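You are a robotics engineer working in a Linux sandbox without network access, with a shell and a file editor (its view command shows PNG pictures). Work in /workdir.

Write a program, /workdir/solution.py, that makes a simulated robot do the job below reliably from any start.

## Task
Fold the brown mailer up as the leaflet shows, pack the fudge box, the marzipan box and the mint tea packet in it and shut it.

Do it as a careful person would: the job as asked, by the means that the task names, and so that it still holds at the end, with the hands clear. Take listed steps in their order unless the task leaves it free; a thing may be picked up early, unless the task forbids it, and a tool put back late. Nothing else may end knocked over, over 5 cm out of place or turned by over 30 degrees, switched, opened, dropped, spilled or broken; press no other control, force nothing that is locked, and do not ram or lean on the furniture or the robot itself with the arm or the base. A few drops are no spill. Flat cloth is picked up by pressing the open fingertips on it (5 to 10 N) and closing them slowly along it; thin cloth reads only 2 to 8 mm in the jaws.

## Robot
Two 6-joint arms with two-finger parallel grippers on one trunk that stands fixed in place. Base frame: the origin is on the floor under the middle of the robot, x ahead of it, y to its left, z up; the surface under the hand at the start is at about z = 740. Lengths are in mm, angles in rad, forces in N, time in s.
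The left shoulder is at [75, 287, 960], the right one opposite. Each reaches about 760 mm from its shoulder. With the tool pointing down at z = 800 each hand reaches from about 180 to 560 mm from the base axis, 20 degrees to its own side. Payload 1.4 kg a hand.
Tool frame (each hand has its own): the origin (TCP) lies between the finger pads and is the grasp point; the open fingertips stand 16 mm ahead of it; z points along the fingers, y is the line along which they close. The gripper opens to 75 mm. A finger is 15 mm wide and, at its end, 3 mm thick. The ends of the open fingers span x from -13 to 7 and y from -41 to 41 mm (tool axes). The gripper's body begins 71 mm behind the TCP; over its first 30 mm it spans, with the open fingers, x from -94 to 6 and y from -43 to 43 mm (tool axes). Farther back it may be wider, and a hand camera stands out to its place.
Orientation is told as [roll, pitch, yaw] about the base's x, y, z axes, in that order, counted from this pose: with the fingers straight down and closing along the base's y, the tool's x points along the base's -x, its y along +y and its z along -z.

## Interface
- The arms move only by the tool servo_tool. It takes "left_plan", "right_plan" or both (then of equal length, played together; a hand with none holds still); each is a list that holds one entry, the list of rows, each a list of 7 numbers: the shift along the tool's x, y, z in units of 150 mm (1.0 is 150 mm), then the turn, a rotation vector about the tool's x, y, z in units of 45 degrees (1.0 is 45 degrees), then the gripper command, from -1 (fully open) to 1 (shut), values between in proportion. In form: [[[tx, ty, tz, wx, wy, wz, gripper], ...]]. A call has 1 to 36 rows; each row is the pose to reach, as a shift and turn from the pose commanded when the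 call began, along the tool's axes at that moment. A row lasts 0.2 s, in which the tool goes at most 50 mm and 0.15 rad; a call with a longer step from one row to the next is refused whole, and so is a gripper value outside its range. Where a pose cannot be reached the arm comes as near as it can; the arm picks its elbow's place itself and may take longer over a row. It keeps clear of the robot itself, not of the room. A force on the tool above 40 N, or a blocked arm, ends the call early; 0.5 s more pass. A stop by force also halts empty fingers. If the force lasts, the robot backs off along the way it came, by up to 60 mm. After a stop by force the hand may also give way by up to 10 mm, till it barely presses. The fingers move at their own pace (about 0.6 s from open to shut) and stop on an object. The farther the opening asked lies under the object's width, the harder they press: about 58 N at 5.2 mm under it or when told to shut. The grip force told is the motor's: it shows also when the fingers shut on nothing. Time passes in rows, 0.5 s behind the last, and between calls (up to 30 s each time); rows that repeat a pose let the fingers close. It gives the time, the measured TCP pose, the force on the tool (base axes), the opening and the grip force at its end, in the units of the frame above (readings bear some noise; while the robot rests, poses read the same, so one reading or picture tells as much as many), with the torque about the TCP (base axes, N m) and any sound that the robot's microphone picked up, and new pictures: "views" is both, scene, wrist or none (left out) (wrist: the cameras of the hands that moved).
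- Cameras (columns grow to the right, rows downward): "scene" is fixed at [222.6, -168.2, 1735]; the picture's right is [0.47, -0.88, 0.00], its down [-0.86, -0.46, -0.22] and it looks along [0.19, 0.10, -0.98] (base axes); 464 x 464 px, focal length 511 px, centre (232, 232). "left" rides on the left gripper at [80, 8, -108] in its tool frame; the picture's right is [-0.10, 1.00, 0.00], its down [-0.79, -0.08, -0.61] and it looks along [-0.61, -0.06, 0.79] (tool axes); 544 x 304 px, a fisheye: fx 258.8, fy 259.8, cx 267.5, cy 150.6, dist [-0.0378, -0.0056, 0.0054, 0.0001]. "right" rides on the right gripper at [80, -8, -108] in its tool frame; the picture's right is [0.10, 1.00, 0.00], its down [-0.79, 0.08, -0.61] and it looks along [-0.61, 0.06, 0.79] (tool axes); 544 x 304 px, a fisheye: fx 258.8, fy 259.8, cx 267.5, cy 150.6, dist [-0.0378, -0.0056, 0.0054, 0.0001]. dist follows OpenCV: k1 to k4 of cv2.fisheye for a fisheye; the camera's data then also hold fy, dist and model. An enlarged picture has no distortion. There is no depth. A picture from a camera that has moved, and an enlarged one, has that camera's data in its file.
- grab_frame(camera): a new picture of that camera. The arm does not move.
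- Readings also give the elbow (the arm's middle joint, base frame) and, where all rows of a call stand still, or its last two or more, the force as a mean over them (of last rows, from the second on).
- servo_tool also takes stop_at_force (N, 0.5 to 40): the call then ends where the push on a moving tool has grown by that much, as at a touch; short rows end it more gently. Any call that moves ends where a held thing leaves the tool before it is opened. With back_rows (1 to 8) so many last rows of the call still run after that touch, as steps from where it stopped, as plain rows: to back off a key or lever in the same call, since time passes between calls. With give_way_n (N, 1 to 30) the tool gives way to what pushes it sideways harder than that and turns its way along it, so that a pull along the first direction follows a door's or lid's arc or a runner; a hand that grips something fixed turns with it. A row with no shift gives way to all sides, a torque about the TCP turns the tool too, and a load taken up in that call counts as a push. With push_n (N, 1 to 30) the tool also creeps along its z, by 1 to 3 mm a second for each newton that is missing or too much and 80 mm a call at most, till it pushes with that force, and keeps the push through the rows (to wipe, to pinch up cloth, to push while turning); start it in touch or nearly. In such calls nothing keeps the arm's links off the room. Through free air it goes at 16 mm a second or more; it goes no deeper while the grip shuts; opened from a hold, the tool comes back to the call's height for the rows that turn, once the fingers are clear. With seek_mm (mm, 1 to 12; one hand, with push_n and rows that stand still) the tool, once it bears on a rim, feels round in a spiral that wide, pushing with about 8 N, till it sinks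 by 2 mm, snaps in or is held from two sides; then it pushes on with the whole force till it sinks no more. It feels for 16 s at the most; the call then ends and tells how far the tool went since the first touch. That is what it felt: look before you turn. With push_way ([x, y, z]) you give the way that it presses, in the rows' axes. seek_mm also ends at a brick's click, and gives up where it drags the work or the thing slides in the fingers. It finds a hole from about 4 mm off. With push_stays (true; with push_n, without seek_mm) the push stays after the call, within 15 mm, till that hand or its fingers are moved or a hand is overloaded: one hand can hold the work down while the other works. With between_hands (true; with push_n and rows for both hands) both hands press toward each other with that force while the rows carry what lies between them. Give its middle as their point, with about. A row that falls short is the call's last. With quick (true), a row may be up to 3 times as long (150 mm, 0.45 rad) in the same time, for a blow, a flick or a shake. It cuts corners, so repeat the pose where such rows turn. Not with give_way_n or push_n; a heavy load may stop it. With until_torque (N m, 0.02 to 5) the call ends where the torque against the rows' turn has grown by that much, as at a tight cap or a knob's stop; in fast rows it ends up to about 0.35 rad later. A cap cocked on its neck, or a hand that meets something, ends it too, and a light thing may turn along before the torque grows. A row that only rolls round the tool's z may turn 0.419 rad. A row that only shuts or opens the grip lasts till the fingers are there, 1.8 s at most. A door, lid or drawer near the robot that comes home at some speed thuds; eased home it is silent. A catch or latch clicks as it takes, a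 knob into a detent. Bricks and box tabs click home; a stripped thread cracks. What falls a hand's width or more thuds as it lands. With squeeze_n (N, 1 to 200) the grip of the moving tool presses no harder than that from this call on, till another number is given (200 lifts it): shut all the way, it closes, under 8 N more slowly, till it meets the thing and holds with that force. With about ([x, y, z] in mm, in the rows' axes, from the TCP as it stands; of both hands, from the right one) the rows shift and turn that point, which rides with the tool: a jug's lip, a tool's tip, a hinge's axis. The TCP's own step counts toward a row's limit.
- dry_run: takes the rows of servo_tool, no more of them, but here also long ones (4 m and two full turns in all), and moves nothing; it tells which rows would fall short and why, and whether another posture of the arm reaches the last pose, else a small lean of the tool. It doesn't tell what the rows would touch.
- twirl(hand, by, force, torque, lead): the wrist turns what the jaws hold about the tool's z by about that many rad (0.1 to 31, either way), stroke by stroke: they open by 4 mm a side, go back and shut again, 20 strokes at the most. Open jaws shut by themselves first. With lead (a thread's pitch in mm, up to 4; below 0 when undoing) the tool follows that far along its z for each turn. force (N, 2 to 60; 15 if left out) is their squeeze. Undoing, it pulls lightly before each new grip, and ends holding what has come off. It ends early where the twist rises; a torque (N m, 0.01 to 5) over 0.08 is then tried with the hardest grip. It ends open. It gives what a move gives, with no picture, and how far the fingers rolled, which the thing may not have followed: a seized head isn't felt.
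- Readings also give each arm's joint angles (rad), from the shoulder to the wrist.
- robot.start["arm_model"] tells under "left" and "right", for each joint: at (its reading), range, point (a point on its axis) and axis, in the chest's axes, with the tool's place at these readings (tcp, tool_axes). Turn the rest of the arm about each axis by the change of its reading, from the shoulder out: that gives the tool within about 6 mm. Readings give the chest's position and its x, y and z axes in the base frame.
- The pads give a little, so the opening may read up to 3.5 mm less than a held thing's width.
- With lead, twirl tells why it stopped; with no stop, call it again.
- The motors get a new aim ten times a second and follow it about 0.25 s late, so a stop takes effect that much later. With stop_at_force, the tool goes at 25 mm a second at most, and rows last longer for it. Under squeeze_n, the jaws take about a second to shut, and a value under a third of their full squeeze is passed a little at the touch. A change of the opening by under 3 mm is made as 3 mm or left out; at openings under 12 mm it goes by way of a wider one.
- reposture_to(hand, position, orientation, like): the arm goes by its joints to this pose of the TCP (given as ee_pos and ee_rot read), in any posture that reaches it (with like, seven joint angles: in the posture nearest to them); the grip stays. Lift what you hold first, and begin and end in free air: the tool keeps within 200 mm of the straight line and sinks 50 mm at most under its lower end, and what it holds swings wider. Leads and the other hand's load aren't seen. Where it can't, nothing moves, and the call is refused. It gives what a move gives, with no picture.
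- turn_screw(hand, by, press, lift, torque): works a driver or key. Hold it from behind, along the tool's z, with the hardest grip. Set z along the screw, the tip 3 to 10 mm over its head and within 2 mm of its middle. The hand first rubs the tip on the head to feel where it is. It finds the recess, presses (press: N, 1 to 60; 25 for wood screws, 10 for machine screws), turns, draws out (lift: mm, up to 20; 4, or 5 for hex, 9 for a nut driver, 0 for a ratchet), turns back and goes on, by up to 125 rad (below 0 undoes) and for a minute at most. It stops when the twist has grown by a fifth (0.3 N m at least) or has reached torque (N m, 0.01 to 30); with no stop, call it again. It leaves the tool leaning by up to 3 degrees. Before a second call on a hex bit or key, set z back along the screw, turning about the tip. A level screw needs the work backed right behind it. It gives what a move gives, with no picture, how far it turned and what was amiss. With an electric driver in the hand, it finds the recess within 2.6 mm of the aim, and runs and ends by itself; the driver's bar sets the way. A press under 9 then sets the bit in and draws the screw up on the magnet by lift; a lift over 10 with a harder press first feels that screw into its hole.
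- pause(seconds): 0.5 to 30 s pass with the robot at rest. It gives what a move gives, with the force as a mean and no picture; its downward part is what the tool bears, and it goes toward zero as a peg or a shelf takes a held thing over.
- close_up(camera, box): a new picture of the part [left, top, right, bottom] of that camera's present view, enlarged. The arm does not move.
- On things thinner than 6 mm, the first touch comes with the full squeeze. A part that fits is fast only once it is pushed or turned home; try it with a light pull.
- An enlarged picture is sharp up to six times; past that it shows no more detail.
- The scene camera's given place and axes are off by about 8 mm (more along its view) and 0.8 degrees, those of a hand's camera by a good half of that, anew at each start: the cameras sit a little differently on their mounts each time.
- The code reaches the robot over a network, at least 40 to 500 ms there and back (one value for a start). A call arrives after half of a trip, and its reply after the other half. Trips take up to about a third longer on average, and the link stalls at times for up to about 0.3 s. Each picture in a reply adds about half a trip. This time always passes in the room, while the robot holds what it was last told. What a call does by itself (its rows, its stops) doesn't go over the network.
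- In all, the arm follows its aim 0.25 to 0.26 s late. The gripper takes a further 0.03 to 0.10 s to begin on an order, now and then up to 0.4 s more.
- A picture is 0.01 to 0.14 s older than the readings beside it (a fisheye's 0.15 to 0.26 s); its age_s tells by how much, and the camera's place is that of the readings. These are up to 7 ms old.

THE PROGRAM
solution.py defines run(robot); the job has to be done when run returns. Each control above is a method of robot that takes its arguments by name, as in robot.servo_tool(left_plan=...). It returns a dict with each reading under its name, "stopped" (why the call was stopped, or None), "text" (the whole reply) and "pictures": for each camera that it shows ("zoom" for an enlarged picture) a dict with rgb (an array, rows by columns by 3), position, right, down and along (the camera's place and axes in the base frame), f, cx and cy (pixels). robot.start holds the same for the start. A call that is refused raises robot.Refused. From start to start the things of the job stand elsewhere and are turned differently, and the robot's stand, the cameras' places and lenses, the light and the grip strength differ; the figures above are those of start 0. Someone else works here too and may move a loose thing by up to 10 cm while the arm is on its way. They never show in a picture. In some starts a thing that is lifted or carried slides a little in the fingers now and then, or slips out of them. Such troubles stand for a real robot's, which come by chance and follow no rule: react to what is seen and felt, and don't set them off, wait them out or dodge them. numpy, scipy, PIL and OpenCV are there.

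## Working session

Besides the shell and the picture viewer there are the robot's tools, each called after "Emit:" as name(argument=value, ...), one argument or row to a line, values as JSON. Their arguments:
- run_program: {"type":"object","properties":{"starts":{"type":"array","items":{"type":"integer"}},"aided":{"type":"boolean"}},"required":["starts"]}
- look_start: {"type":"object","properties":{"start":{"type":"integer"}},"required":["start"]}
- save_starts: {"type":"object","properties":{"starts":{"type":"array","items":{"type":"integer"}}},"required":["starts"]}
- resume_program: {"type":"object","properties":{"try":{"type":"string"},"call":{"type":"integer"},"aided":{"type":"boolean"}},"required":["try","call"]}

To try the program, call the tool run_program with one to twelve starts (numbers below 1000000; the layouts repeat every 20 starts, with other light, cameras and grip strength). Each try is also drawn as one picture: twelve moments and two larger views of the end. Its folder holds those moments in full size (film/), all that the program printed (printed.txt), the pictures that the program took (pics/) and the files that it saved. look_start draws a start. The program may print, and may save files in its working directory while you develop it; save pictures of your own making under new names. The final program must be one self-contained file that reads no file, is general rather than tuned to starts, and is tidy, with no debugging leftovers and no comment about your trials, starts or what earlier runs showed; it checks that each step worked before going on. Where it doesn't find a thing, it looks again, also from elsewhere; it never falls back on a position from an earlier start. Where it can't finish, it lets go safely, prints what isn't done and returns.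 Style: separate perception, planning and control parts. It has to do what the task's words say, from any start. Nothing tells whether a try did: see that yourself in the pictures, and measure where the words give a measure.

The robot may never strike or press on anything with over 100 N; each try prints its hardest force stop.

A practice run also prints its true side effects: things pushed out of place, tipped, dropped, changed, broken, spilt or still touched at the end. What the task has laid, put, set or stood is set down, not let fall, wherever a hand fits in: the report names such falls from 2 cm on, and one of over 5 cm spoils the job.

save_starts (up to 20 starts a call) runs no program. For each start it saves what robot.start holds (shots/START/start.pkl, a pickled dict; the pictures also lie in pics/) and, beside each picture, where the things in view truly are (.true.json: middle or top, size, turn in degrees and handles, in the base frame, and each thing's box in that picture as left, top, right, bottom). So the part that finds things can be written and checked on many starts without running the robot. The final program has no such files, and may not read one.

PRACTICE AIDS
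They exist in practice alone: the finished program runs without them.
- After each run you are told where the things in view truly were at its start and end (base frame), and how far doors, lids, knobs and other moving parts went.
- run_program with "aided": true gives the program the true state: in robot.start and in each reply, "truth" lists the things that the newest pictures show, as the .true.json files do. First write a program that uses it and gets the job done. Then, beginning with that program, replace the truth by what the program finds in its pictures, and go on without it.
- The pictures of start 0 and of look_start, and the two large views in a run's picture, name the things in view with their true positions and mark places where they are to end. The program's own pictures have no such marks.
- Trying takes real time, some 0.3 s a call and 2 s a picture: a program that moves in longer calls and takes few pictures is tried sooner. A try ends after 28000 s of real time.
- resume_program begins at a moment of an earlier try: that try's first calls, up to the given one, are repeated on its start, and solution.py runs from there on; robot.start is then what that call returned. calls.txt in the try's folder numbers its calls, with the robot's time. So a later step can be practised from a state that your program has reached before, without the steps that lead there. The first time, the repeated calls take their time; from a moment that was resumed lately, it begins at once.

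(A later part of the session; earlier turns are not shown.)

```bash
cd /workdir && cat src/f_plan.py src/g_control.py
```

```text
# ---------------------------------------------------------------- planning: keys
# Keys are planned in the mailer's axes for the left hand and the left side. The right hand gets their mirror image.

OPEN = 75.0
MIRROR = np.diag([1.0, -1.0, 1.0, 1.0])
BACK_EAR, FRONT_EAR = "left back ear", "left front ear"
TRAY = {"back": 90}


class Key:
    """A pose of the tool, its opening, and the force and moment (N m) that it is to exert there."""

    def __init__(self, t, width, force=(0, 0, 0), at=None, moment=(0, 0, 0)):
        self.t, self.width = t, width
        self.force, self.moment = vec(*force), vec(*moment)
        self.at = apply(t, TIP) if at is None else vec(*at)

    def moved(self, motion):
        matrix = motion[:3, :3]
        return Key(motion @ self.t, self.width, matrix @ self.force, apply(motion, self.at), matrix @ self.moment)

    def off(self, u=0, v=0, z=0, back=0, width=None):
        """The key without its load, shifted, drawn back along the fingers, or with another opening."""
        return Key(shift(u, v, z) @ self.t @ shift(0, 0, -back), self.width if width is None else width)

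    def on_side(self, side):
        if side == "left":
            return self
        flip = vec(1, -1, 1)
        return Key(MIRROR @ self.t @ MIRROR, self.width, flip * self.force, flip * self.at, -flip * self.moment)


def attitude(yaw, near, out):
    """Fingers down and turned by yaw; then the hand leans towards the robot and to the left."""
    up = unit(vec(-np.tan(np.radians(near)), np.tan(np.radians(out)), 1))
    axis = np.cross(UP, up)
    return rotation(axis / np.sinc(np.arccos(up[2]) / np.pi)) @ rotation(UP * np.radians(yaw)) @ FINGERS_DOWN


def leaning(near, out):
    """Fingers that close along v, leaning towards the robot and then rolled to the left."""
    return rotation(-X * np.radians(out)) @ rotation(-Y * np.radians(near)) @ FINGERS_DOWN


def key_at(point, matrix, width, tool_point=TIP, force=(0, 0, 0)):
    """The key that puts a point of the tool at a point and exerts a force there."""
    return Key(pose(matrix, vec(*point) - matrix @ tool_point), width, force, point)


def low_corner(matrix, y):
    """The lower corner of a fingertip."""
    return vec(6 if matrix[2, 0] < 0 else -7, y, 16)


def spot(name, angles, u, v, z=0):
    return apply(folded(name, angles), (u, v, z))


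def carried(grip, name, angles):
    """For a tool pose that grips a panel at some angles: the tool's pose as a function of the angles."""
    relative = inverse(folded(name, angles)) @ grip
    return lambda new_angles: folded(name, new_angles) @ relative


# ---------------------------------------------------------------- planning: looking

def lookout(yaw, near, out, place):
    return Key(pose(attitude(yaw, near, out), place), OPEN)


REST = lookout(-10, 0, 15, (-40, 215, 190))
OTHER_LOOKOUTS = [lookout(-90, 0, 24, (0, 185, 230)), lookout(-20, 15, 15, (10, 215, 260))]
CALIBRATION_LOOKOUTS = [lookout(10, 32, 10, (80, 130, 130)), lookout(-60, 20, 40, (30, 130, 110)),
                        lookout(-90, 0, 12, (10, 130, 150)), lookout(25, 5, 35, (-30, 170, 110)), REST]
ITEM_LOOKOUTS = [lookout(0, 12, 0, (60, 260, 190)), lookout(0, 30, 0, (140, 190, 170)),
                 lookout(0, 0, 0, (-70, 300, 200)), lookout(30, 15, 0, (60, 330, 190))]


# ---------------------------------------------------------------- planning: the flat blank

def slide_key(z, press=0):
    """Both open fingertips over the middle of the base."""
    return key_at((0, 0, z), FINGERS_DOWN, OPEN, force=-press * UP)


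def press_key(z, press=0):
    """Both open fingertips on the back wall, to pin the blank."""
    return key_at((75, 60, CARD + z), attitude(-90, 0, 28), 60, (6, 0, 16), -press * UP)


def ear_key(angle, yaw, lean, depth, push, lift):
    """The outer finger's pad against the edge or the underside of the back ear."""
    frame, matrix = folded(BACK_EAR, {BACK_EAR: angle}), attitude(yaw, 10, lean)
    along, normal = frame[:3, 1], frame[:3, 2]
    tip = apply(frame, (86, 144, 0)) + depth * (matrix[:, 2] if matrix[:, 2] @ normal < 0 else -along)
    return key_at(tip, matrix, 40, low_corner(matrix, 20), lift * normal - push * along)


def ear_lift():
    """The pad rubs the flat ear's edge up off the table."""
    return [ear_key(*row) for row in ((0, 12, 9, 0, 11, 0), (4, 12, 9, 0, 11, 0.5), (8, 12, 9, 0, 11, 1),
                                      (12, 11, 10, 0, 11, 1), (16, 10, 12, 0, 11, 1), (20, 9, 15, 0, 11, 1.5),
                                      (25, 7, 20, 0, 10, 1.5), (30, 5, 25, 0, 9, 2), (37, 3, 30, 0, 8, 2.5),
                                      (45, 0, 33, 0, 7, 3), (52, 0, 33, 0, 6, 3))]


def ear_sweep(angle, top):
    """The finger gets under the raised ear and sweeps it far over, since it springs back."""
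    depth = min((54 * sin(angle) - 3) / cos(30), 20)
    rows = [(37, 32, depth, 4, 1.5), (50, 33, depth, 3, 2), (62, 30, 14, 1, 2), (75, 26, 15, 0, 2), (90, 22, 16, 0, 2.5),
            (110, 18, 16, 0, 3), (130, 15, 16, 0, 3), (top, 15, 16, 0, 3.5)]
    rows = [(angle, 30, depth, 0, 0), (angle + 5, 30, depth, 3, 0.5)] + [row for row in rows if row[0] > angle + 10]
    return [ear_key(a, 0, *rest) for a, *rest in rows]


# ---------------------------------------------------------------- planning: front and back walls

def ear_grip(angles, spin, u):
    """The jaws round the raised back ear, which is the handle for the back wall."""
    t = tool_pose(vec(u, EAR_V + 33, CARD / 2), vec(-sin(spin), -cos(spin), 0), -UP)
    return Key(folded(BACK_EAR, angles) @ t, 30)


def back_wall_key(grip, wall, press=0, moment=0, spin_limit=90, at=None):
    """The hand that holds the ear at an angle of the back wall; past a limit the ear turns in the pads."""
    pad = vec(-4, 0, 5)
    place = apply(grip({"back": wall, BACK_EAR: 89}), pad)
    matrix = grip({"back": min(wall, spin_limit), BACK_EAR: 89})[:3, :3]
    return Key(pose(matrix, place - matrix @ pad), 0, -press * UP, place if at is None else at, -moment * Y)


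def lid_down_key(wall, gap=0):
    """Shut fingertips on the lid's inside: they lay it on the table, which tips the base up."""
    return key_at(spot("back", {"back": wall}, 160, 40, CARD + gap), attitude(0, 22, 0), 0)


def front_grip(tilt, wall, width, v=35, depth=32, spin=20):
    """The jaws round the front wall."""
    t = tool_pose(vec(-BASE_U - depth, v, CARD / 2), vec(cos(spin), -sin(spin), 0), UP)
    return Key(folded("front", {"base": tilt, "front": wall}) @ t, width)


def front_wall_key(tilt, wall, moment, press=None):
    """The hand folds the front wall, and bears down on the crease so that the base stays on its back edge."""
    press = moment * 1000 / (2 * BASE_U) if press is None else press
    return Key(front_grip(tilt, wall, 0).t, 0, -press * UP, spot("base", {"base": tilt}, -BASE_U, 35), moment * Y)


def front_ear_sweep(angle, top):
    """Shut fingertips push the front ear round, far past the right angle."""
    hinge, keys = vec(-61, EAR_V, 30), []
    for a in [angle - 24] + [a for a in (0, 25, 50, 75, 100, 115, 128) if angle - 5 < a < top - 8] + [top]:
        along, normal = vec(sin(a), cos(a), 0), vec(cos(a), -sin(a), 0)
        tip = hinge + along * 46 - normal * np.interp(a, (0, 25, 100, 146), (11, 16, 8, 6)) + UP * np.interp(a, (0, 90), (-3, 2))
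        keys.append(key_at(tip, attitude(-90, 0, np.interp(a, (25, 120), (20, 42))), 0, force=normal * max(a, 0) / 38))
    return keys


# ---------------------------------------------------------------- planning: rolling a side wall

def roll_key(v, z, out, width, near, push, u):
    return key_at((u, v, z), leaning(near, out), width, (0, width / 2, 16), -push * Y)


def straddle_key(z, out, width, near, u):
    """The outer finger props the outer wall while the inner finger folds the inner wall down."""
    matrix, outer = leaning(near, out), vec(u, 96, z)
    inner = outer - matrix[:, 1] * width
    lever = (inner - (0, 88, 66))[1:]
    fold = np.degrees(np.arctan2(-lever[0], lever[1])) % 360
    folding = (280 + 1.2 * fold) / max(np.hypot(*lever), 20) * vec(0, -cos(fold), -sin(fold))
    at = outer if out > 3 else vec(u, 96, 62)
    propping = max(0, (480 - np.cross(inner - (0, BASE_V, 0), folding)[0]) / at[2] + 1.5)
    return Key(key_at(outer, matrix, width, (0, width / 2, 16)).t, width, folding - propping * Y, at,
               np.cross(inner - at, folding) / 1000)


def roll_sweep():
    """From under the side's edge to the outer wall standing upright between the fingers."""
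    return [roll_key(*row) for row in ((212, 22, 50, 0, 8, 0, 30), (196, 48, 48, 0, 12, 1, 30), (182, 62, 48, 15, 20, 2, 25),
                                       (160, 62, 48, 46, 28, 3, 15), (135, 56, 48, 60, 32, 4, 10),
                                       (114, 52, 48, 60, 34, 5, 8))]


def roll_over():
    return [straddle_key(*row) for row in ((48, 48, 58, 36, 8), (50, 35, 46, 38, 10), (52, 18, 35, 41, 12),
                                           (48, 6, 29, 44, 14), (36, 0, 25, 47, 18), (22, 0, 23, 47, 22))]


def clamp_key(z, press=0, width=0, push=0):
    """The jaws round the rolled wall; the palm can press its top strip down."""
    return Key(roll_key(90, z, 0, 0, 47, 0, 22).t, width, (0, -push, -press), (-45, 90, 67))


def holder_key(t, at, press, moment, tilt=0, push=0, prop=0):
    """The hand that holds the mailer down; it can tilt it about its own side, which lifts the other side."""
    return Key(turn(X, -tilt, (0, BASE_V, 0)) @ t, 0, (0, -push, -press), at, (prop, -moment, 0))


# ---------------------------------------------------------------- planning: the items

def item_grip(roll=0.0):
    """The tool's pose on an item, whose origin is the middle of its underside."""
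    return turn(X, roll, (0, 0, 0)) @ tool_pose(vec(-18, 0, 7), vec(sin(18), 0, -cos(18)), Y, (0, 0, 12))


def footprint(name, place, margin=0.0):
    half = ITEMS[name][:2] / 2 + margin
    return apply(place, [(a * half[0], b * half[1], 0) for a, b in ((1, 1), (-1, 1), (-1, -1), (1, -1))])


def overlapping(a, b):
    return cv2.intersectConvexConvex(*(cv2.convexHull(np.float32(p)[:, :2].copy()) for p in (a, b)))[0] > 0


def work_areas(box, goal):
    """What the blank sweeps on its way to a goal, and where the fingers work beside it there."""
    flat = [np.c_[panel.outline, 0 * panel.outline[:, 0]] for panel in PANELS.values()]
    areas = [np.vstack([apply(blend(box, goal, part), corners) for part in (0, 0.5, 1)]) for corners in flat]
    for u_range, v in (((55, 130), 205), ((-25, 75), 265)):
        areas.append(apply(goal, [(u, s * v, 0) for u in u_range for s in (1, -1)]))
    return areas


def in_the_way(name, place, areas):
    return any(overlapping(footprint(name, place, 8), area) for area in areas)


def free_spots(name, items, goal, areas):
    """Places beside the lid where an item is clear of the work and of the others, the nearest first."""
    here = items[name]
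    others = [footprint(other, place, 14) for other, place in items.items() if other != name]
    side = np.sign(apply(inverse(goal), here[:3, 3])[1])
    spots = [goal @ shift(u, side * v, 0) @ turn(UP, yaw) for u in range(120, 241, 20) for v in range(170, 271, 20)
             for yaw in (0, -25 * side)]
    spots = [s for s in spots if not in_the_way(name, s, areas)
             and not any(overlapping(footprint(name, s, 14), other) for other in others)]
    return sorted(spots, key=lambda s: np.linalg.norm(s[:3, 3] - here[:3, 3]))


# ---------------------------------------------------------------- planning: flap, wings and lid

def flap_grip(lid, flap, width=0, moment=0, push=0):
    """The jaws round the tuck flap."""
    angles = {**TRAY, "lid": lid, "flap": flap}
    t = folded("flap", angles) @ tool_pose(vec(FLAP_U + 27, 35, CARD / 2), vec(-cos(40), -sin(40), 0), -UP)
    return Key(t, width, -folded("lid", angles)[:3, 2] * push, spot("lid", angles, FLAP_U, 35, CARD / 2), -moment * Y)


def wing_key(lid, wing, width, push, gap=0):
    """The front finger's tip on the outside of the wing; the rear finger props the lid."""
    frame, matrix = folded("left wing", {**TRAY, "lid": lid, "left wing": wing}), attitude(90, 0, 58)
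    corner = low_corner(matrix, -np.sign(matrix[0, 1]) * width / 2)
    return key_at(apply(frame, (178, WING_V + 40, -gap)), matrix, width, corner, frame[:3, 2] * push)


def wing_sweep(lid, angle):
    rows = ((25, 52, 5, 9), (55, 56, 6, 12), (80, 58, 5, 8), (100, 54, 5, 3), (118, 46, 5, 0), (135, 36, 4, 0),
            (150, 26, 2, 0), (160, 13, 0, 0))
    return [wing_key(lid, angle, 54, 0, gap) for gap in (25, 5)] + [
        wing_key(lid + yielded, a, width, push) for a, width, push, yielded in rows if a > angle + 5]


def tuck_key(lid, flap, rest, reach=40, near=5, share=0, gap=0, width=64):
    """The front finger bends the flap and draws the lid down; the rear finger takes a share of the lid's moment."""
    angles = {**TRAY, "lid": lid, "flap": flap}
    on_flap, on_lid, matrix = folded("flap", angles), folded("lid", angles), attitude(-90, near, 25)
    front, forward = apply(on_flap, (FLAP_U + reach, 8, -gap)), -np.sign(matrix[0, 1]) * width / 2
    t = key_at(front, matrix, width, (6, forward, 16)).t
    rear = apply(t, (6, -forward, 16))
    flap_moment, lid_moment = np.clip(11.5 * (flap - rest), 0, 170 + 3 * flap), np.clip(14 * lid, 0, 200 + 3 * lid)
    levers = [front - apply(on_lid, (FLAP_U, 8, CARD / 2)), front - (BASE_U, 8, 64.5)]
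    alone = np.insert(np.linalg.solve([(-r[2], r[0]) for r in levers], (flap_moment, lid_moment)), 1, 0)
    bending = on_flap[:3, 2] * flap_moment / reach
    left_over = lid_moment + np.cross(levers[1], bending)[1]
    lowering = on_lid[:3, 2] * max(left_over / (apply(inverse(on_lid), rear)[0] - LID_U), 0)
    force = (1 - share) * alone + share * (bending + lowering)
    force[0] = min(force[0], 8) * (0.5 if lid < 48 else 1)
    return Key(t, width, force, front, share * np.cross(rear - front, lowering) / 1000)


def backstop_key(gap, push=0):
    """Open fingertips behind the back wall."""
    key = key_at((BASE_U + CARD / 2 + gap, 22, 36), attitude(0, 0, 28), OPEN, (6, 0, 16))
    return Key(key.t, OPEN, -push * X, (BASE_U, 0, 36))


def lid_key(lid, press, reach, near=-5, push=0):
    """The rear finger's tip on the lid."""
    matrix, point = attitude(-90, near, 25), spot("lid", {**TRAY, "lid": lid}, LID_U + reach, 8)
    return key_at(point, matrix, OPEN, (6, np.sign(matrix[0, 1]) * OPEN / 2, 16), (push, 0, -press))


# ---------------------------------------------------------------- control: the arms

SAG = vec(0, 0, 2)


class Control:
    """Turns key poses into rows for the servo tool and keeps the latest readings."""

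    def __init__(self, robot):
        self.robot, self.reading = robot, robot.start
        self.arms = {hand: Arm(robot.start, hand) for hand in SIDE}
        self.errors = {hand: ArmError(arm, hand) for hand, arm in self.arms.items()}
        self.aim = {hand: self.measured(hand) for hand in SIDE}
        self.opening = {hand: self.width(hand) for hand in SIDE}

    def measured(self, hand):
        matrix = Rotation.from_euler("xyz", self.reading[hand + "_ee_rot"]).as_matrix() @ FINGERS_DOWN
        return pose(matrix, self.reading[hand + "_ee_pos"])

    def tool(self, hand):
        """Where the tool truly is."""
        return self.errors[hand].true_pose(self.measured(hand))

    def width(self, hand):
        return self.reading[hand + "_width"]

    def force(self, hand):
        return vec(*self.reading[hand + "_wrist_force"])

    def resync(self, hand):
        """In free air the hand rests near its command: what lies beyond the joints' friction is a lost count."""
        here, aim = self.measured(hand), self.aim[hand]
        off = here[:3, 3] + SAG - aim[:3, 3]
        twist = rotvec_of(here @ inverse(aim))
        self.aim[hand] = pose(rotation(twist - np.clip(twist, -0.012, 0.012)) @ aim[:3, :3],
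                              aim[:3, 3] + off - np.clip(off, -1.5, 1.5))

    def between(self, stations, step):
        """Rows that lead from the present aim through the stations, none longer than a step."""
        rows = {hand: [(self.aim[hand], self.opening[hand])] for hand in stations}
        for index in range(max(len(way) for way in stations.values())):
            goals = {hand: way[min(index, len(way) - 1)] for hand, way in stations.items()}
            ways = [inverse(rows[hand][-1][0]) @ goal for hand, (goal, _) in goals.items()]
            count = int(np.ceil(max(max(np.linalg.norm(way[:3, 3]) / step, np.linalg.norm(rotvec_of(way)) / 0.13, 1)
                                    for way in ways) - 1e-6))
            for hand, (goal, width) in goals.items():
                origin = rows[hand][-1][0]
                rows[hand] += [(blend(origin, goal, (k + 1) / count), width) for k in range(count)]
        return {hand: way[1:] for hand, way in rows.items()}

    def command(self, hand, key):
        return self.arms[hand].loaded(self.errors[hand].read_pose(key.t), key.force, key.at, key.moment)

    def rows(self, plans, step, hold):
        """The poses and openings, row by row and all within reach, that lead each hand through its keys."""
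        rows = {hand: [(self.command(hand, key), key.width) for key in keys] for hand, keys in plans.items()}
        for _ in range(2):
            eased = {hand: [(self.arms[hand].eased(t), width) for t, width in way] for hand, way in rows.items()}
            rows = self.between(eased, step)
        return {hand: way + way[-1:] * hold for hand, way in rows.items()}

    def call(self, rows, **options):
        for hand, way in rows.items():
            ways = [(inverse(self.aim[hand]) @ t, width) for t, width in way]
            options[hand + "_plan"] = [[[*(t[:3, 3] / 150), *(rotvec_of(t) / (np.pi / 4)), 1 - 2 * width / OPEN]
                                        for t, width in ways]]
        self.reading = self.robot.servo_tool(**options)
        for hand, way in rows.items():
            self.aim[hand], self.opening[hand] = way[-1]
        short = [hand for hand in rows if any(name.startswith(hand + " hand out of") for name in self.reading)]
        for hand in SIDE if self.reading["stopped"] else short:
            self.aim[hand] = self.measured(hand)
        return not (self.reading["stopped"] or short)

    def move(self, plans, step=30.0, hold=1, views="none", free=False, **options):
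        """Leads the hands through their keys; tells whether they got to the end."""
        rows = self.rows(plans, step, hold)
        standing = {hand: [(self.aim[hand], self.opening[hand])] for hand in SIDE if hand not in plans}
        while any(rows.values()):
            last = all(len(way) <= 36 for way in rows.values())
            if self.call({hand: way[:36] for hand, way in rows.items()}, views=views if last else "none", **options):
                rows = {hand: way[36:] for hand, way in rows.items()}
                continue
            slip = re.search(r"row (\d+).*left the tool", self.reading["stopped"] or "")
            if not slip:
                return False
            rows = self.between({**standing, **{hand: way[int(slip[1]) - 1:] for hand, way in rows.items()}}, step)
        for hand in plans if free else ():
            self.resync(hand)
        return True

    def pause(self, seconds):
        self.reading = self.robot.pause(seconds=seconds)

    def picture(self, hand):
        """The picture that came with the latest readings, or else a new one."""
        pictures = self.reading.get("pictures", {})
        return (pictures if hand in pictures else self.robot.grab_frame(camera=hand)["pictures"])[hand]
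```

```bash
cd /workdir && cat src/h_job.py
```

```text
# ---------------------------------------------------------------- control: hands and eyes at the mailer

WORK_X, FLAT_X, OVERFOLD_X = 365.0, (325.0, 345.0), 300.0
WORK_Y = (-60.0, 120.0)
HOLDS_CARD = 1.0


class Hindered(Exception):
    """An attempt has to be broken off; it may be made again."""


class Unfinished(Exception):
    """A step cannot be done."""


def named(side, angles):
    """Crease angles planned for the left side under their names for a side, and the other way round."""
    if side == "left":
        return dict(angles)
    return {re.sub("left|right", lambda word: OTHER[word[0]], name): angle for name, angle in angles.items()}


class Bench:
    """Moves the hands in the mailer's axes and looks at the mailer."""

    def __init__(self, robot):
        self.control = Control(robot)
        self.sight = Sight(self.control.errors)
        self.frame = on_table(WORK_X, 0, 0)
        self.resting = set()

    @property
    def angles(self):
        return self.sight.belief.angles

    def near_hand(self):
        return "left" if self.frame[1, 3] > 0 else "right"

    def tool(self, hand):
        """The tool's pose in the mailer's axes, as the left hand would have it."""
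        t = inverse(self.frame) @ self.control.tool(hand)
        return t if hand == "left" else MIRROR @ t @ MIRROR

    def move(self, plans, **options):
        """Leads the hands through keys in the base's axes."""
        self.resting -= set(plans)
        if not self.control.move(plans, **options):
            raise Hindered(self.control.reading["stopped"] or "a pose is out of reach")

    def go_both(self, plans, **options):
        self.move({hand: [key.on_side(hand).moved(self.frame) for key in keys] for hand, keys in plans.items()}, **options)

    def go(self, hand, *keys, **options):
        self.go_both({hand: keys}, **options)

    def approach(self, hand, *keys):
        """Goes through free air to the last key and checks from there that the mailer lies as expected."""
        self.go(hand, *keys, step=40, hold=2, free=True, views="wrist")
        self.glance([hand])

    def grasp(self, hand, key, back=55):
        """Takes the card that a key's open jaws surround, coming along the fingers."""
        self.approach(hand, key.off(back=back + 65), key.off(back=back))
        self.go(hand, key, step=15)
        self.go(hand, key.off(width=0), hold=4, squeeze_n=200)
        self.check_hold(hand)

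    def check_hold(self, hand):
        if self.control.width(hand) < HOLDS_CARD:
            raise Hindered(f"the {hand} hand holds no card")

    def let_go(self, hand, width=34, back=70):
        key = Key(self.tool(hand), self.control.opening[hand])
        self.go(hand, key, key.off(width=width), key.off(width=width), key.off(back=back, width=width), free=True)

    def rest(self, *hands, views="none"):
        """Takes the hands up and out to where they overlook the mailer."""
        plans = {}
        for hand in hands:
            here = Key(self.tool(hand), self.control.opening[hand])
            plans[hand] = [here.off(v=25, z=np.clip(150 - here.t[2, 3], 0, None)), REST][hand in self.resting:]
        self.go_both(plans, step=45, hold=2, free=True, views=views)
        self.resting |= set(hands)

    def get_clear(self):
        """Lets go of whatever the hands touch and draws them back."""
        for hand in set(SIDE) - self.resting:
            self.control.resync(hand)
            try:
                self.let_go(hand, min(OPEN, self.control.width(hand) + 24))
            except Hindered:
                pass

    def shots(self, hands):
        return [self.sight.shot(hand, self.control.picture(hand), self.control.measured(hand)) for hand in hands]

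    def shots_from(self, lookout):
        self.go_both({hand: [lookout] for hand in SIDE}, step=45, hold=2, free=True, views="wrist")
        return self.shots(SIDE)

    def follow_belief(self):
        box = self.sight.belief.box
        self.frame = shift(box[:3, 3]) @ turn(UP, yaw_of(box))

    def glance(self, hands, slide=3.0):
        prior = self.sight.belief.assuming(self.folded_creases(), 2, slide=slide)
        fit = self.sight.refine(self.shots(hands), prior)
        if fit.against > 12 and fit.share < 0.45:
            raise Hindered("the mailer is not where it was")
        self.follow_belief()

    def folded_creases(self):
        return {name: angle for name, angle in self.angles.items() if abs(angle) > 5}

    def survey(self, outcomes=({},), measure=(), slide=8.0):
        """Finds out which outcome came about and where the mailer is; looks from elsewhere while that is unclear."""
        self.rest(*SIDE, views="wrist")
        shots = self.shots(SIDE)
        box = self.sight.belief.box
        before = self.sight.belief.assuming(self.folded_creases(), 3, self.frame @ shift(0, 0, box[2, 3] - self.frame[2, 3]), slide)
        priors = [before.assuming(outcome) for outcome in outcomes]
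        for lookout in [None] + OTHER_LOOKOUTS:
            shots += self.shots_from(lookout) if lookout else []
            best, *rivals = self.sight.ranked(shots, priors)
            rivals = [rival for rival in rivals if any(abs(rival.angles[name] - best.angles[name]) > 8 for name in measure)]
            if (best.share > GOOD_SHARE and all(best.doubt(name) < 3.5 for name in measure)
                    and all(rival.score < best.score - 6 for rival in rivals)):
                break
        if not self.resting:
            self.rest(*SIDE)
        if best.share < 0.55:
            raise Unfinished("the mailer cannot be made out")
        self.sight.adopt(best)
        self.follow_belief()

    def calibrate(self):
        """Finds the blank, and learns from views of it how the hands and their cameras truly lie."""
        control, sight, seen = self.control, self.sight, []

        def note():
            for hand in SIDE:
                seen.append((hand, control.picture(hand), control.measured(hand)))
                sight.learn_camera(*seen[-1], control.width(hand))
            return [sight.shot(*view) for view in seen[-2:]]

        for lookout in [None, REST] + OTHER_LOOKOUTS:
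            if lookout:
                self.shots_from(lookout)
            if sight.find_blank(note()):
                break
        else:
            raise Unfinished("the blank was not found")
        self.frame = on_table(*np.clip(sight.belief.box[:2, 3], (330, -90), (370, 130)), 0)
        for lookout in [REST] + CALIBRATION_LOOKOUTS:
            self.shots_from(lookout)
            note()
        self.resting = set(SIDE)
        shots = [sight.shot(*view) for view in seen]
        sight.adopt(Belief.at_start(sight.belief.box).assuming(slide=10))
        for pair in zip(shots[::2], shots[1::2]):
            if sight.refine(pair, sight.belief).share <= GOOD_SHARE:
                sight.refine(pair, sight.belief.searched(pair))
        self.follow_belief()
        sight.spot_items(shots, ITEMS)
```

```bash
cd /workdir && cat src/i_steps.py
```

```text
# ---------------------------------------------------------------- control: the job's steps

def each(crease, *angles, **others):
    """Outcomes that differ in one crease's angle."""
    return [{crease: angle, **others} for angle in angles]


class Job(Bench):
    """The steps of the job. Each is attempted, checked by sight and attempted again if need be."""

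    def achieve(self, what, done, attempt, outcomes=lambda: [{}], measure=(), tries=4):
        for _ in range(tries):
            if done():
                return
            try:
                attempt()
            except Hindered as trouble:
                print(f"{what}: {trouble}")
                self.get_clear()
            self.survey(outcomes(), measure)
        if not done():
            raise Unfinished(what)

    def lies_at(self, goal, slack=9.0):
        off = inverse(goal) @ self.frame
        return np.hypot(*off[:2, 3]) < slack and abs(yaw_of(off)) < slack / 3

    def toward(self, hand, x=None, y=None):
        """The motion, in a hand's planning axes, that brings the mailer square to a place."""
        here = self.frame[:3, 3]
        motion = inverse(self.frame) @ on_table(here[0] if x is None else x, here[1] if y is None else y, 0)
        return motion if hand == "left" else MIRROR @ motion @ MIRROR

    def shifted(self, hand, motion):
        self.frame = self.frame @ (motion if hand == "left" else MIRROR @ motion @ MIRROR)

    # -- room to work

    def make_room(self):
        goal = on_table(np.clip(self.frame[0, 3], *FLAT_X), np.clip(self.frame[1, 3], *WORK_Y), 0)
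        self.find_items(ITEMS)
        for name in ITEMS:
            self.put_aside(name, goal)
        self.achieve("sliding the blank square", lambda: self.lies_at(goal), lambda: self.slide_blank(goal), tries=5)

    def slide_blank(self, goal):
        hand, press = self.near_hand(), 12
        self.approach(hand, slide_key(130), slide_key(70))
        self.go(hand, slide_key(12), step=20)
        self.go(hand, slide_key(3), slide_key(2, press), step=5)
        t, motion = self.tool(hand), self.toward(hand, *goal[:2, 3])
        way, yaw = motion[:3, 3] / max(np.linalg.norm(motion[:3, 3]), 10), np.clip(yaw_of(motion), -3, 3)
        beyond, force = shift(8 * way) @ motion @ turn(UP, yaw), 0.5 * press * way - press * UP
        self.go(hand, *(Key(blend(np.eye(4), beyond, part) @ t, OPEN, force) for part in (0.05, 1)), step=12)
        self.shifted(hand, motion)
        self.go(hand, slide_key(3), slide_key(70), free=True)

    # -- ears, back wall and front wall

    def fold_back_ear(self, hand):
        ear = f"{hand} back ear"
        self.achieve(f"folding the {ear}", lambda: self.angles[ear] > 76, lambda: self.work_back_ear(hand),
                     lambda: each(ear, 0, 12, 25, 45, 65, 85), [ear], tries=6)

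    def work_back_ear(self, hand):
        holder, angle = OTHER[hand], self.angles[f"{hand} back ear"]
        self.approach(holder, press_key(120).off(v=30), press_key(60))
        self.go(holder, press_key(10), step=20)
        self.go(holder, press_key(-1, 4), press_key(-3, 22), step=5)
        if angle < 11:
            self.lift_back_ear(hand)
        else:
            self.sweep_back_ear(hand, angle)
        self.go(holder, press_key(5), press_key(50).off(v=10), free=True)

    def lift_back_ear(self, hand):
        keys = ear_lift()
        start = keys[0]

        def beside(v, z, force):
            return Key(start.off(v=v, z=z).t, start.width, force, start.at)

        def contact():
            return apply(self.tool(hand) @ inverse(start.t), start.at) - start.at

        self.approach(hand, start.off(v=30, z=120), start.off(v=10, z=50))
        self.go(hand, start.off(v=10, z=10), step=20)
        self.go(hand, beside(10, -1, -4 * UP), step=5)
        table = contact()[2] + 0.12 * (self.control.force(hand)[2] - 3)
        self.go(hand, beside(3, table, -5 * UP), beside(0, table, (0, -11, -7)), step=6)
        keys = [key.moved(shift(0, contact()[1], table)) for key in keys]
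        self.go(hand, *keys, step=10, hold=10)
        self.go(hand, keys[-3].off(v=8), keys[-3].off(v=35, z=10), keys[-3].off(v=45, z=70), step=15, free=True)

    def sweep_back_ear(self, hand, angle):
        keys = ear_sweep(angle, 148)
        self.approach(hand, keys[0].off(v=40, z=120), keys[0].off(v=22, z=45))
        self.go(hand, keys[0].off(v=20), keys[0], step=8)
        self.go(hand, *keys[1:], step=10, hold=25)
        self.go(hand, keys[-3], keys[-4].off(v=18), keys[-4].off(v=45, z=70), free=True)

    def fold_back_wall(self):
        def outcomes():
            return each("back", 0, 20, 32, 45, base=0) + [{"back": a, "base": a} for a in (15, 28, 42)]

        self.achieve("raising the back wall", lambda: self.angles["back"] > 33, self.raise_back_wall, outcomes, ["back"])

    def stand_back_wall(self, hand):
        """Takes a back ear and turns the back wall upright by it, till the ear stands on the base."""
        wall = self.angles["back"]
        spin, u = (np.interp(wall - self.angles["base"], (0, 30), ends) for ends in ((8, 44), (78, 87)))
        limit = min(spin + (40 if self.angles[f"{hand} front ear"] > 45 else 52), 84)
        self.grasp(hand, ear_grip(named(hand, self.angles), spin, u), back=50)
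        grip = carried(self.tool(hand), BACK_EAR, named(hand, self.angles))

        def key(angle, press):
            if spin < 20:
                return back_wall_key(grip, angle, press, 0.009 * (angle - wall), at=(BASE_U, 85, 0))
            return back_wall_key(grip, angle, press, 0.1)

        free_to = max(wall + 3, 36 if spin < 20 else 44)
        self.go(hand, *(key(angle, 3).moved(shift(6 * UP)) for angle in np.linspace(wall, free_to, 3)))
        self.go(hand, *map(key, np.linspace(free_to + 3, limit, 5), np.linspace(12, 18, 5)), step=5)
        self.check_hold(hand)
        self.go(hand, back_wall_key(grip, limit, 22, 0.1), hold=2, squeeze_n=20)
        self.go(hand, *(back_wall_key(grip, a, 24, 0, limit) for a in np.linspace(limit, 90, 4)[1:]), step=5, hold=3)
        return grip, limit

    def raise_back_wall(self):
        hand = self.near_hand()
        grip, limit = self.stand_back_wall(hand)
        self.control.pause(5)
        self.go(hand, back_wall_key(grip, 80, 3, 0, limit - 5), step=6)
        self.let_go(hand)

    def fold_front_wall(self):
        def outcomes():
            back = self.angles["back"]
            return each("front", 0, 30, 55, 70, 83, base=0) + each("front", 0, 20, base=back)

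        self.achieve("folding the front wall", lambda: self.angles["front"] > 78, self.work_front_wall, outcomes,
                     ["front", "base"], tries=6)

    def work_front_wall(self):
        hand, tilt, wall, back = self.near_hand(), self.angles["base"], self.angles["front"], self.angles["back"]
        if tilt + wall < 30:
            self.approach(hand, lid_down_key(back, 30).off(u=-20, z=60), lid_down_key(back, 25))
            self.go(hand, *(lid_down_key(angle) for angle in np.linspace(back, 6, 4)), step=10)
            self.go(hand, lid_down_key(6).off(z=130), free=True)
            return
        self.grasp(hand, front_grip(tilt, wall, 45), back=60)
        raising = [(0.85 * tilt, 25, 0.2), (0.55 * tilt, 48, 0.35), (3 + 0.1 * tilt, 72, 0.5)]
        self.go(hand, *(front_wall_key(*row) for row in raising + [(2, 100, 0.6)] if row[1] > wall), step=15)
        self.check_hold(hand)
        self.shifted(hand, self.toward(hand, OVERFOLD_X))
        self.go(hand, front_wall_key(2, 118, 0.7), front_wall_key(0, 130, 0.75), front_wall_key(0, 144, 0.85), hold=28)
        self.check_hold(hand)
        self.go(hand, front_wall_key(1, 120, 0.5))
        self.shifted(hand, self.toward(hand, WORK_X))
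        self.go(hand, front_wall_key(2, 105, 0.3), front_wall_key(1, 86, 0))
        self.let_go(hand)

    def hold_front_wall(self, hand, wall, press, y=None):
        """Grips the front wall, sets the mailer square and bears down on it."""
        self.grasp(hand, front_grip(0, self.angles["front"], 36, 28, 28, 28))
        t = carried(self.tool(hand), "front", self.angles)({"front": wall})
        self.shifted(hand, self.toward(hand, WORK_X, y))
        self.go(hand, Key(t, 0).off(z=3), step=15)
        self.go(hand, Key(t, 0, -press * UP, (-BASE_U, 28, 0)), step=5, hold=2)
        self.check_hold(hand)

    def fold_front_ear(self, hand):
        ear = f"{hand} front ear"
        self.achieve(f"folding the {ear}", lambda: self.angles[ear] > 76, lambda: self.sweep_front_ear(hand),
                     lambda: each(ear, 0, 30, 55, 70, 85), [ear])

    def sweep_front_ear(self, hand):
        keys = front_ear_sweep(self.angles[f"{hand} front ear"], 136)
        self.hold_front_wall(OTHER[hand], 85, 22)
        self.approach(hand, keys[0].off(back=130, width=OPEN), keys[0].off(back=70, width=OPEN))
        self.go(hand, keys[0].off(back=60), keys[0], step=20)
        self.go(hand, *keys[1:], step=12, hold=25)
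        self.check_hold(OTHER[hand])
        clear = front_ear_sweep(60, 146)[0]
        self.go(hand, keys[-2], front_ear_sweep(100, 146)[0], clear, clear.off(v=30, z=70), step=15, free=True)
        self.let_go(OTHER[hand])

    # -- side walls

    def is_rolled(self, side):
        return self.angles[f"{side} outer"] > 80 and self.angles[f"{side} top"] + self.angles[f"{side} inner"] > 165

    def side_outcomes(self, side):
        shut = {"back": 90, "front": 89, "left back ear": 90, "left front ear": 90}
        rolled = {**shut, "left outer": 90, "left top": 83, "left inner": 97}
        sprung = [{"left outer": outer, "left top": top, "left inner": inner}
                  for outer, top, inner in ((0, 0, 0), (20, 5, 5), (45, 10, 5), (45, 45, 25), (48, 50, 50))]
        return [named(side, outcome) for outcome in [rolled] + sprung]

    def roll_side(self, hand):
        self.achieve(f"rolling the {hand} wall", lambda: self.is_rolled(hand), lambda: self.roll(hand),
                     lambda: self.side_outcomes(hand), [f"{hand} outer"])

    def hold_back_wall(self, hand):
        """Grips a back ear and holds the back wall upright; returns the holder's keys."""
        grip, limit = self.stand_back_wall(hand)
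        self.go(hand, back_wall_key(grip, 90, 24, 0, limit), hold=3, squeeze_n=200)
        self.check_hold(hand)
        t = carried(self.tool(hand), BACK_EAR, {"back": 92.3, BACK_EAR: 89})({"back": 86, BACK_EAR: 89})
        return lambda **tilting: holder_key(t, (BASE_U, 85, 0), 20, 0.6, **tilting)

    def hold_side_wall(self, hand):
        """Grips a rolled wall; returns the holder's keys."""
        key = clamp_key(17, width=40)
        self.approach(hand, key.off(z=150), key.off(z=75))
        self.go(hand, key, step=15)
        self.go(hand, key.off(width=0), hold=4, squeeze_n=200)
        self.check_hold(hand)
        t = self.tool(hand)
        return lambda **tilting: holder_key(t, (10, 85, 0), 18, 0, **tilting)

    def roll(self, hand):
        holder, sweep = OTHER[hand], roll_sweep()
        if self.angles["base"] > 10:
            return self.raise_back_wall()
        holding = self.hold_side_wall(holder) if self.is_rolled(holder) else self.hold_back_wall(holder)
        self.go(hand, sweep[0].off(v=45, z=100), sweep[0].off(v=33), step=40, free=True)
        self.go(holder, holding(tilt=9))
        self.go(hand, sweep[0], step=12)
        self.go(holder, holding(push=4, prop=0.9))
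        self.check_hold(holder)
        self.go(hand, *sweep[1:], step=12)
        self.check_hold(holder)
        self.go(hand, *roll_over(), step=10)
        self.go(hand, clamp_key(22, width=16, push=5), clamp_key(22, push=3), hold=5)
        self.go(hand, clamp_key(22), hold=3, squeeze_n=12)
        for z, press in ((16, 8), (13, 16), (12, 22), (11, 27), (9, 30)):
            self.go(hand, clamp_key(z, press), step=4, hold=2)
            if "heard" in self.control.reading:
                break
        self.go(hand, clamp_key(17), hold=3, squeeze_n=200)
        self.let_go(hand, 30, 90)
        self.let_go(holder, 30, 90)

    # -- the items

    def find_items(self, names):
        """Looks about for items that have not been seen."""
        for lookout in ITEM_LOOKOUTS:
            missing = [name for name in names if name not in self.sight.items]
            if missing:
                self.sight.spot_items(self.shots_from(lookout), missing)
        if not self.resting:
            self.rest(*SIDE)
        for name in set(names) - set(self.sight.items):
            raise Unfinished(f"the {name} was not found")

    def best_grip(self, name, hands=SIDE):
        """The hand and the end by which an item is reached best; turns the item's pose to that end."""
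        ways = [(hand, self.sight.items[name] @ turn(UP, half)) for hand in hands for half in (0, 180)]
        hand, place = max(ways, key=lambda way: min(self.control.arms[way[0]].room(way[1] @ item_grip()), 0.25)
                          + way[1][0, 0] / 5 + SIDE[way[0]] * (way[1][1, 3] - self.frame[1, 3]) / 500)
        self.sight.items[name] = place
        return hand

    def pick(self, name):
        """Takes an item after a close look at it; returns the hand and the item's pose."""
        width = ITEMS[name][1]
        for _ in range(4):
            self.find_items([name])
            hand = self.best_grip(name)
            self.rest(*[other for other in [OTHER[hand]] if other not in self.resting])
            expected = self.sight.items.pop(name)
            above = Key(expected @ item_grip(), OPEN)
            self.move({hand: [above.off(z=170), above.off(z=60, back=25)]}, step=45, hold=2, free=True, views="wrist")
            if not self.sight.spot_items(self.shots([hand]), [name]):
                continue
            self.best_grip(name, [hand])
            place = self.sight.items[name]
            if np.linalg.norm(place[:3, 3] - expected[:3, 3]) > 20:
                continue
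            key = Key(place @ item_grip(), min(OPEN, width + 26))
            self.move({hand: [key.off(z=30), key.off(z=2)]}, step=14)
            self.move({hand: [key.off(z=2, width=0)]}, hold=5, squeeze_n=10)
            if abs(self.control.width(hand) - width) < 6:
                return hand, place
            del self.sight.items[name]
            self.move({hand: [key.off(z=2), key.off(z=2), key.off(z=120)]}, free=True)
        raise Hindered(f"the {name} could not be taken")

    def carry(self, name, hand, keys, **options):
        self.move({hand: keys}, **options)
        if abs(self.control.width(hand) - ITEMS[name][1]) > 6:
            self.sight.items.pop(name)
            raise Hindered(f"the {name} slipped")

    def put_aside(self, name, goal):
        areas = work_areas(self.frame, goal)
        for _ in range(3):
            self.find_items([name])
            spots = free_spots(name, self.sight.items, goal, areas)
            if not in_the_way(name, self.sight.items[name], areas) or not spots:
                return
            try:
                hand, place = self.pick(name)
                start, end = Key(place @ item_grip(), 0), Key(spots[0] @ item_grip(), 0)
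                self.carry(name, hand, [start.off(z=26), end.off(z=26)], step=25)
                self.carry(name, hand, [end.off(z=2)], step=10)
                self.move({hand: [end.off(z=2, width=ITEMS[name][1] + 16)] * 2 + [end.off(z=90, width=OPEN)]}, free=True)
                self.sight.items[name] = spots[0]
            except Hindered as trouble:
                print(f"putting the {name} aside: {trouble}")
                self.get_clear()
            self.rest(*SIDE)

    def pack(self, name, v):
        hand, place = self.pick(name)
        side, roll = SIDE[hand], 8 * np.sign(v) * (abs(v) > 20)
        start = Key(place @ item_grip(), 0)

        def over(u, v, z, width=0, roll=0):
            return Key(self.frame @ shift(u, v, CARD + z) @ turn(X, roll) @ item_grip(), width)

        self.carry(name, hand, [start.off(z=26), over(-25, side * 190, 24), over(-25, side * 160, 24)], step=30)
        self.carry(name, hand, [over(-22, side * 155, 76), over(-15, v, 76), over(0, v, 68)], step=30)
        self.carry(name, hand, [over(2, v, 30, roll=roll), over(2, v, 3 + abs(roll) * 0.35, roll=roll)], step=12)
        end = over(2, v, 3 + abs(roll) * 0.35, ITEMS[name][1] + 6, roll)
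        self.move({hand: [end]}, hold=2)
        self.move({hand: [end.off(back=50), end.off(back=110)]}, free=True)

    def pack_items(self):
        self.achieve("centring the tray", lambda: self.lies_at(on_table(WORK_X, 10, 0), 30), self.centre_tray)
        for name, v in (("fudge box", 49), ("mint tea packet", -50), ("marzipan box", 0)):
            self.pack(name, v)
            self.survey()

    def centre_tray(self):
        hand = self.near_hand()
        self.hold_front_wall(hand, self.angles["front"], 3, 10)
        self.let_go(hand)

    # -- flap, wings and lid

    def fold_flap(self):
        self.achieve("folding the tuck flap", lambda: self.angles["flap"] > 45, self.bend_flap,
                     lambda: [{"lid": 0, "flap": flap} for flap in (0, 30, 55)], ["flap", "lid"])

    def bend_flap(self):
        hand, holder = "left", "right"
        self.hold_front_wall(holder, self.angles["front"], 18, 30)
        self.grasp(hand, flap_grip(self.angles["lid"], self.angles["flap"], 40), back=50)
        self.go(hand, flap_grip(-8, 30, 0, 0.3, 4), flap_grip(-18, 70, 0, 0.4, 6), flap_grip(-30, 100, 0, 0.5, 7), hold=25)
        self.go(hand, flap_grip(-10, 75, 0, 0.2, 1), flap_grip(12, 54, 0, 0, -2))
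        self.let_go(hand)
        self.let_go(holder)

    def fold_wing(self, hand):
        wing = f"{hand} wing"
        self.achieve(f"folding the {wing}", lambda: self.angles[wing] > 93, lambda: self.sweep_wing(hand),
                     lambda: each(wing, 0, 35, 60, 80, 100), [wing])

    def sweep_wing(self, hand):
        self.hold_front_wall(OTHER[hand], self.angles["front"], 18, 30 * SIDE[hand])
        keys = wing_sweep(self.angles["lid"], self.angles[f"{hand} wing"])
        self.go(hand, keys[0].off(v=60, z=130), keys[0].off(v=40), keys[0], free=True)
        self.go(hand, *keys[1:], step=12, hold=25)
        opened = wing_key(self.angles["lid"], 100, 56, 0)
        self.go(hand, keys[-3], opened, opened.off(v=50, z=10), free=True)
        self.let_go(OTHER[hand])

    def shut_lid(self):
        def outcomes():
            return [{"lid": lid, "flap": flap} for lid, flap in ((0, 55), (15, 58), (30, 60), (50, 62), (70, 90), (90, 88))]

        self.achieve("shutting the lid", lambda: self.angles["lid"] > 86, self.tuck, outcomes, ["lid"])

    def tuck(self):
        hand, stop = "left", "right"
        lid, flap = self.angles["lid"], self.angles["flap"]

        def together(key, push):
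            self.go_both({hand: [key], stop: [backstop_key(0, push)]}, step=8)

        self.approach(hand, tuck_key(lid, flap, flap, near=0, gap=15).off(z=60), tuck_key(lid, flap, flap, near=0, gap=12).off())
        rows = ((lid + 2, flap + 4), (12, flap + 16), (30, flap + 18), (46, flap + 18))
        self.go(hand, *(tuck_key(*row, flap, near=5 * (row[0] > 40)) for row in rows if row[0] > lid), step=10)
        self.go(stop, backstop_key(40).off(v=120, z=120), backstop_key(25).off(z=60), backstop_key(8), free=True)
        self.go(stop, backstop_key(3), step=6)
        for row in ((50, 88, 40, 0), (53, 98, 40, 0), (56, 104, 40, 0), (60, 104, 38, 1), (66, 103, 31, 1)):
            key = tuck_key(row[0], row[1], flap, row[2], share=row[3], width=70)
            together(key, key.force[0] - 3)
        together(lid_key(73, 11, 46, 5, 6), 4)
        together(lid_key(78, 11, 48, 2, 1), 1)
        together(lid_key(85, 11, 50, -3), 0)
        self.go(stop, backstop_key(15), backstop_key(25).off(z=70))
        self.rest(stop)
        self.go(hand, lid_key(88, 10, 70), lid_key(90, 12, 95), step=5, hold=3)
        self.go(hand, lid_key(90, 20, 95), step=5, hold=30)
        self.go(hand, lid_key(88, 0, 95), lid_key(88, 0, 95).off(z=60), step=6, free=True)

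    def steps(self):
        return [("find the blank", self.calibrate), ("make room", self.make_room),
                ("fold the left back ear", lambda: self.fold_back_ear("left")),
                ("fold the right back ear", lambda: self.fold_back_ear("right")),
                ("raise the back wall", self.fold_back_wall), ("raise the front wall", self.fold_front_wall),
                ("fold the left front ear", lambda: self.fold_front_ear("left")),
                ("fold the right front ear", lambda: self.fold_front_ear("right")),
                ("roll the right wall", lambda: self.roll_side("right")),
                ("roll the left wall", lambda: self.roll_side("left")),
                ("pack the items", self.pack_items), ("fold the tuck flap", self.fold_flap),
                ("fold the right wing", lambda: self.fold_wing("right")),
                ("fold the left wing", lambda: self.fold_wing("left")), ("shut the lid", self.shut_lid)]
```

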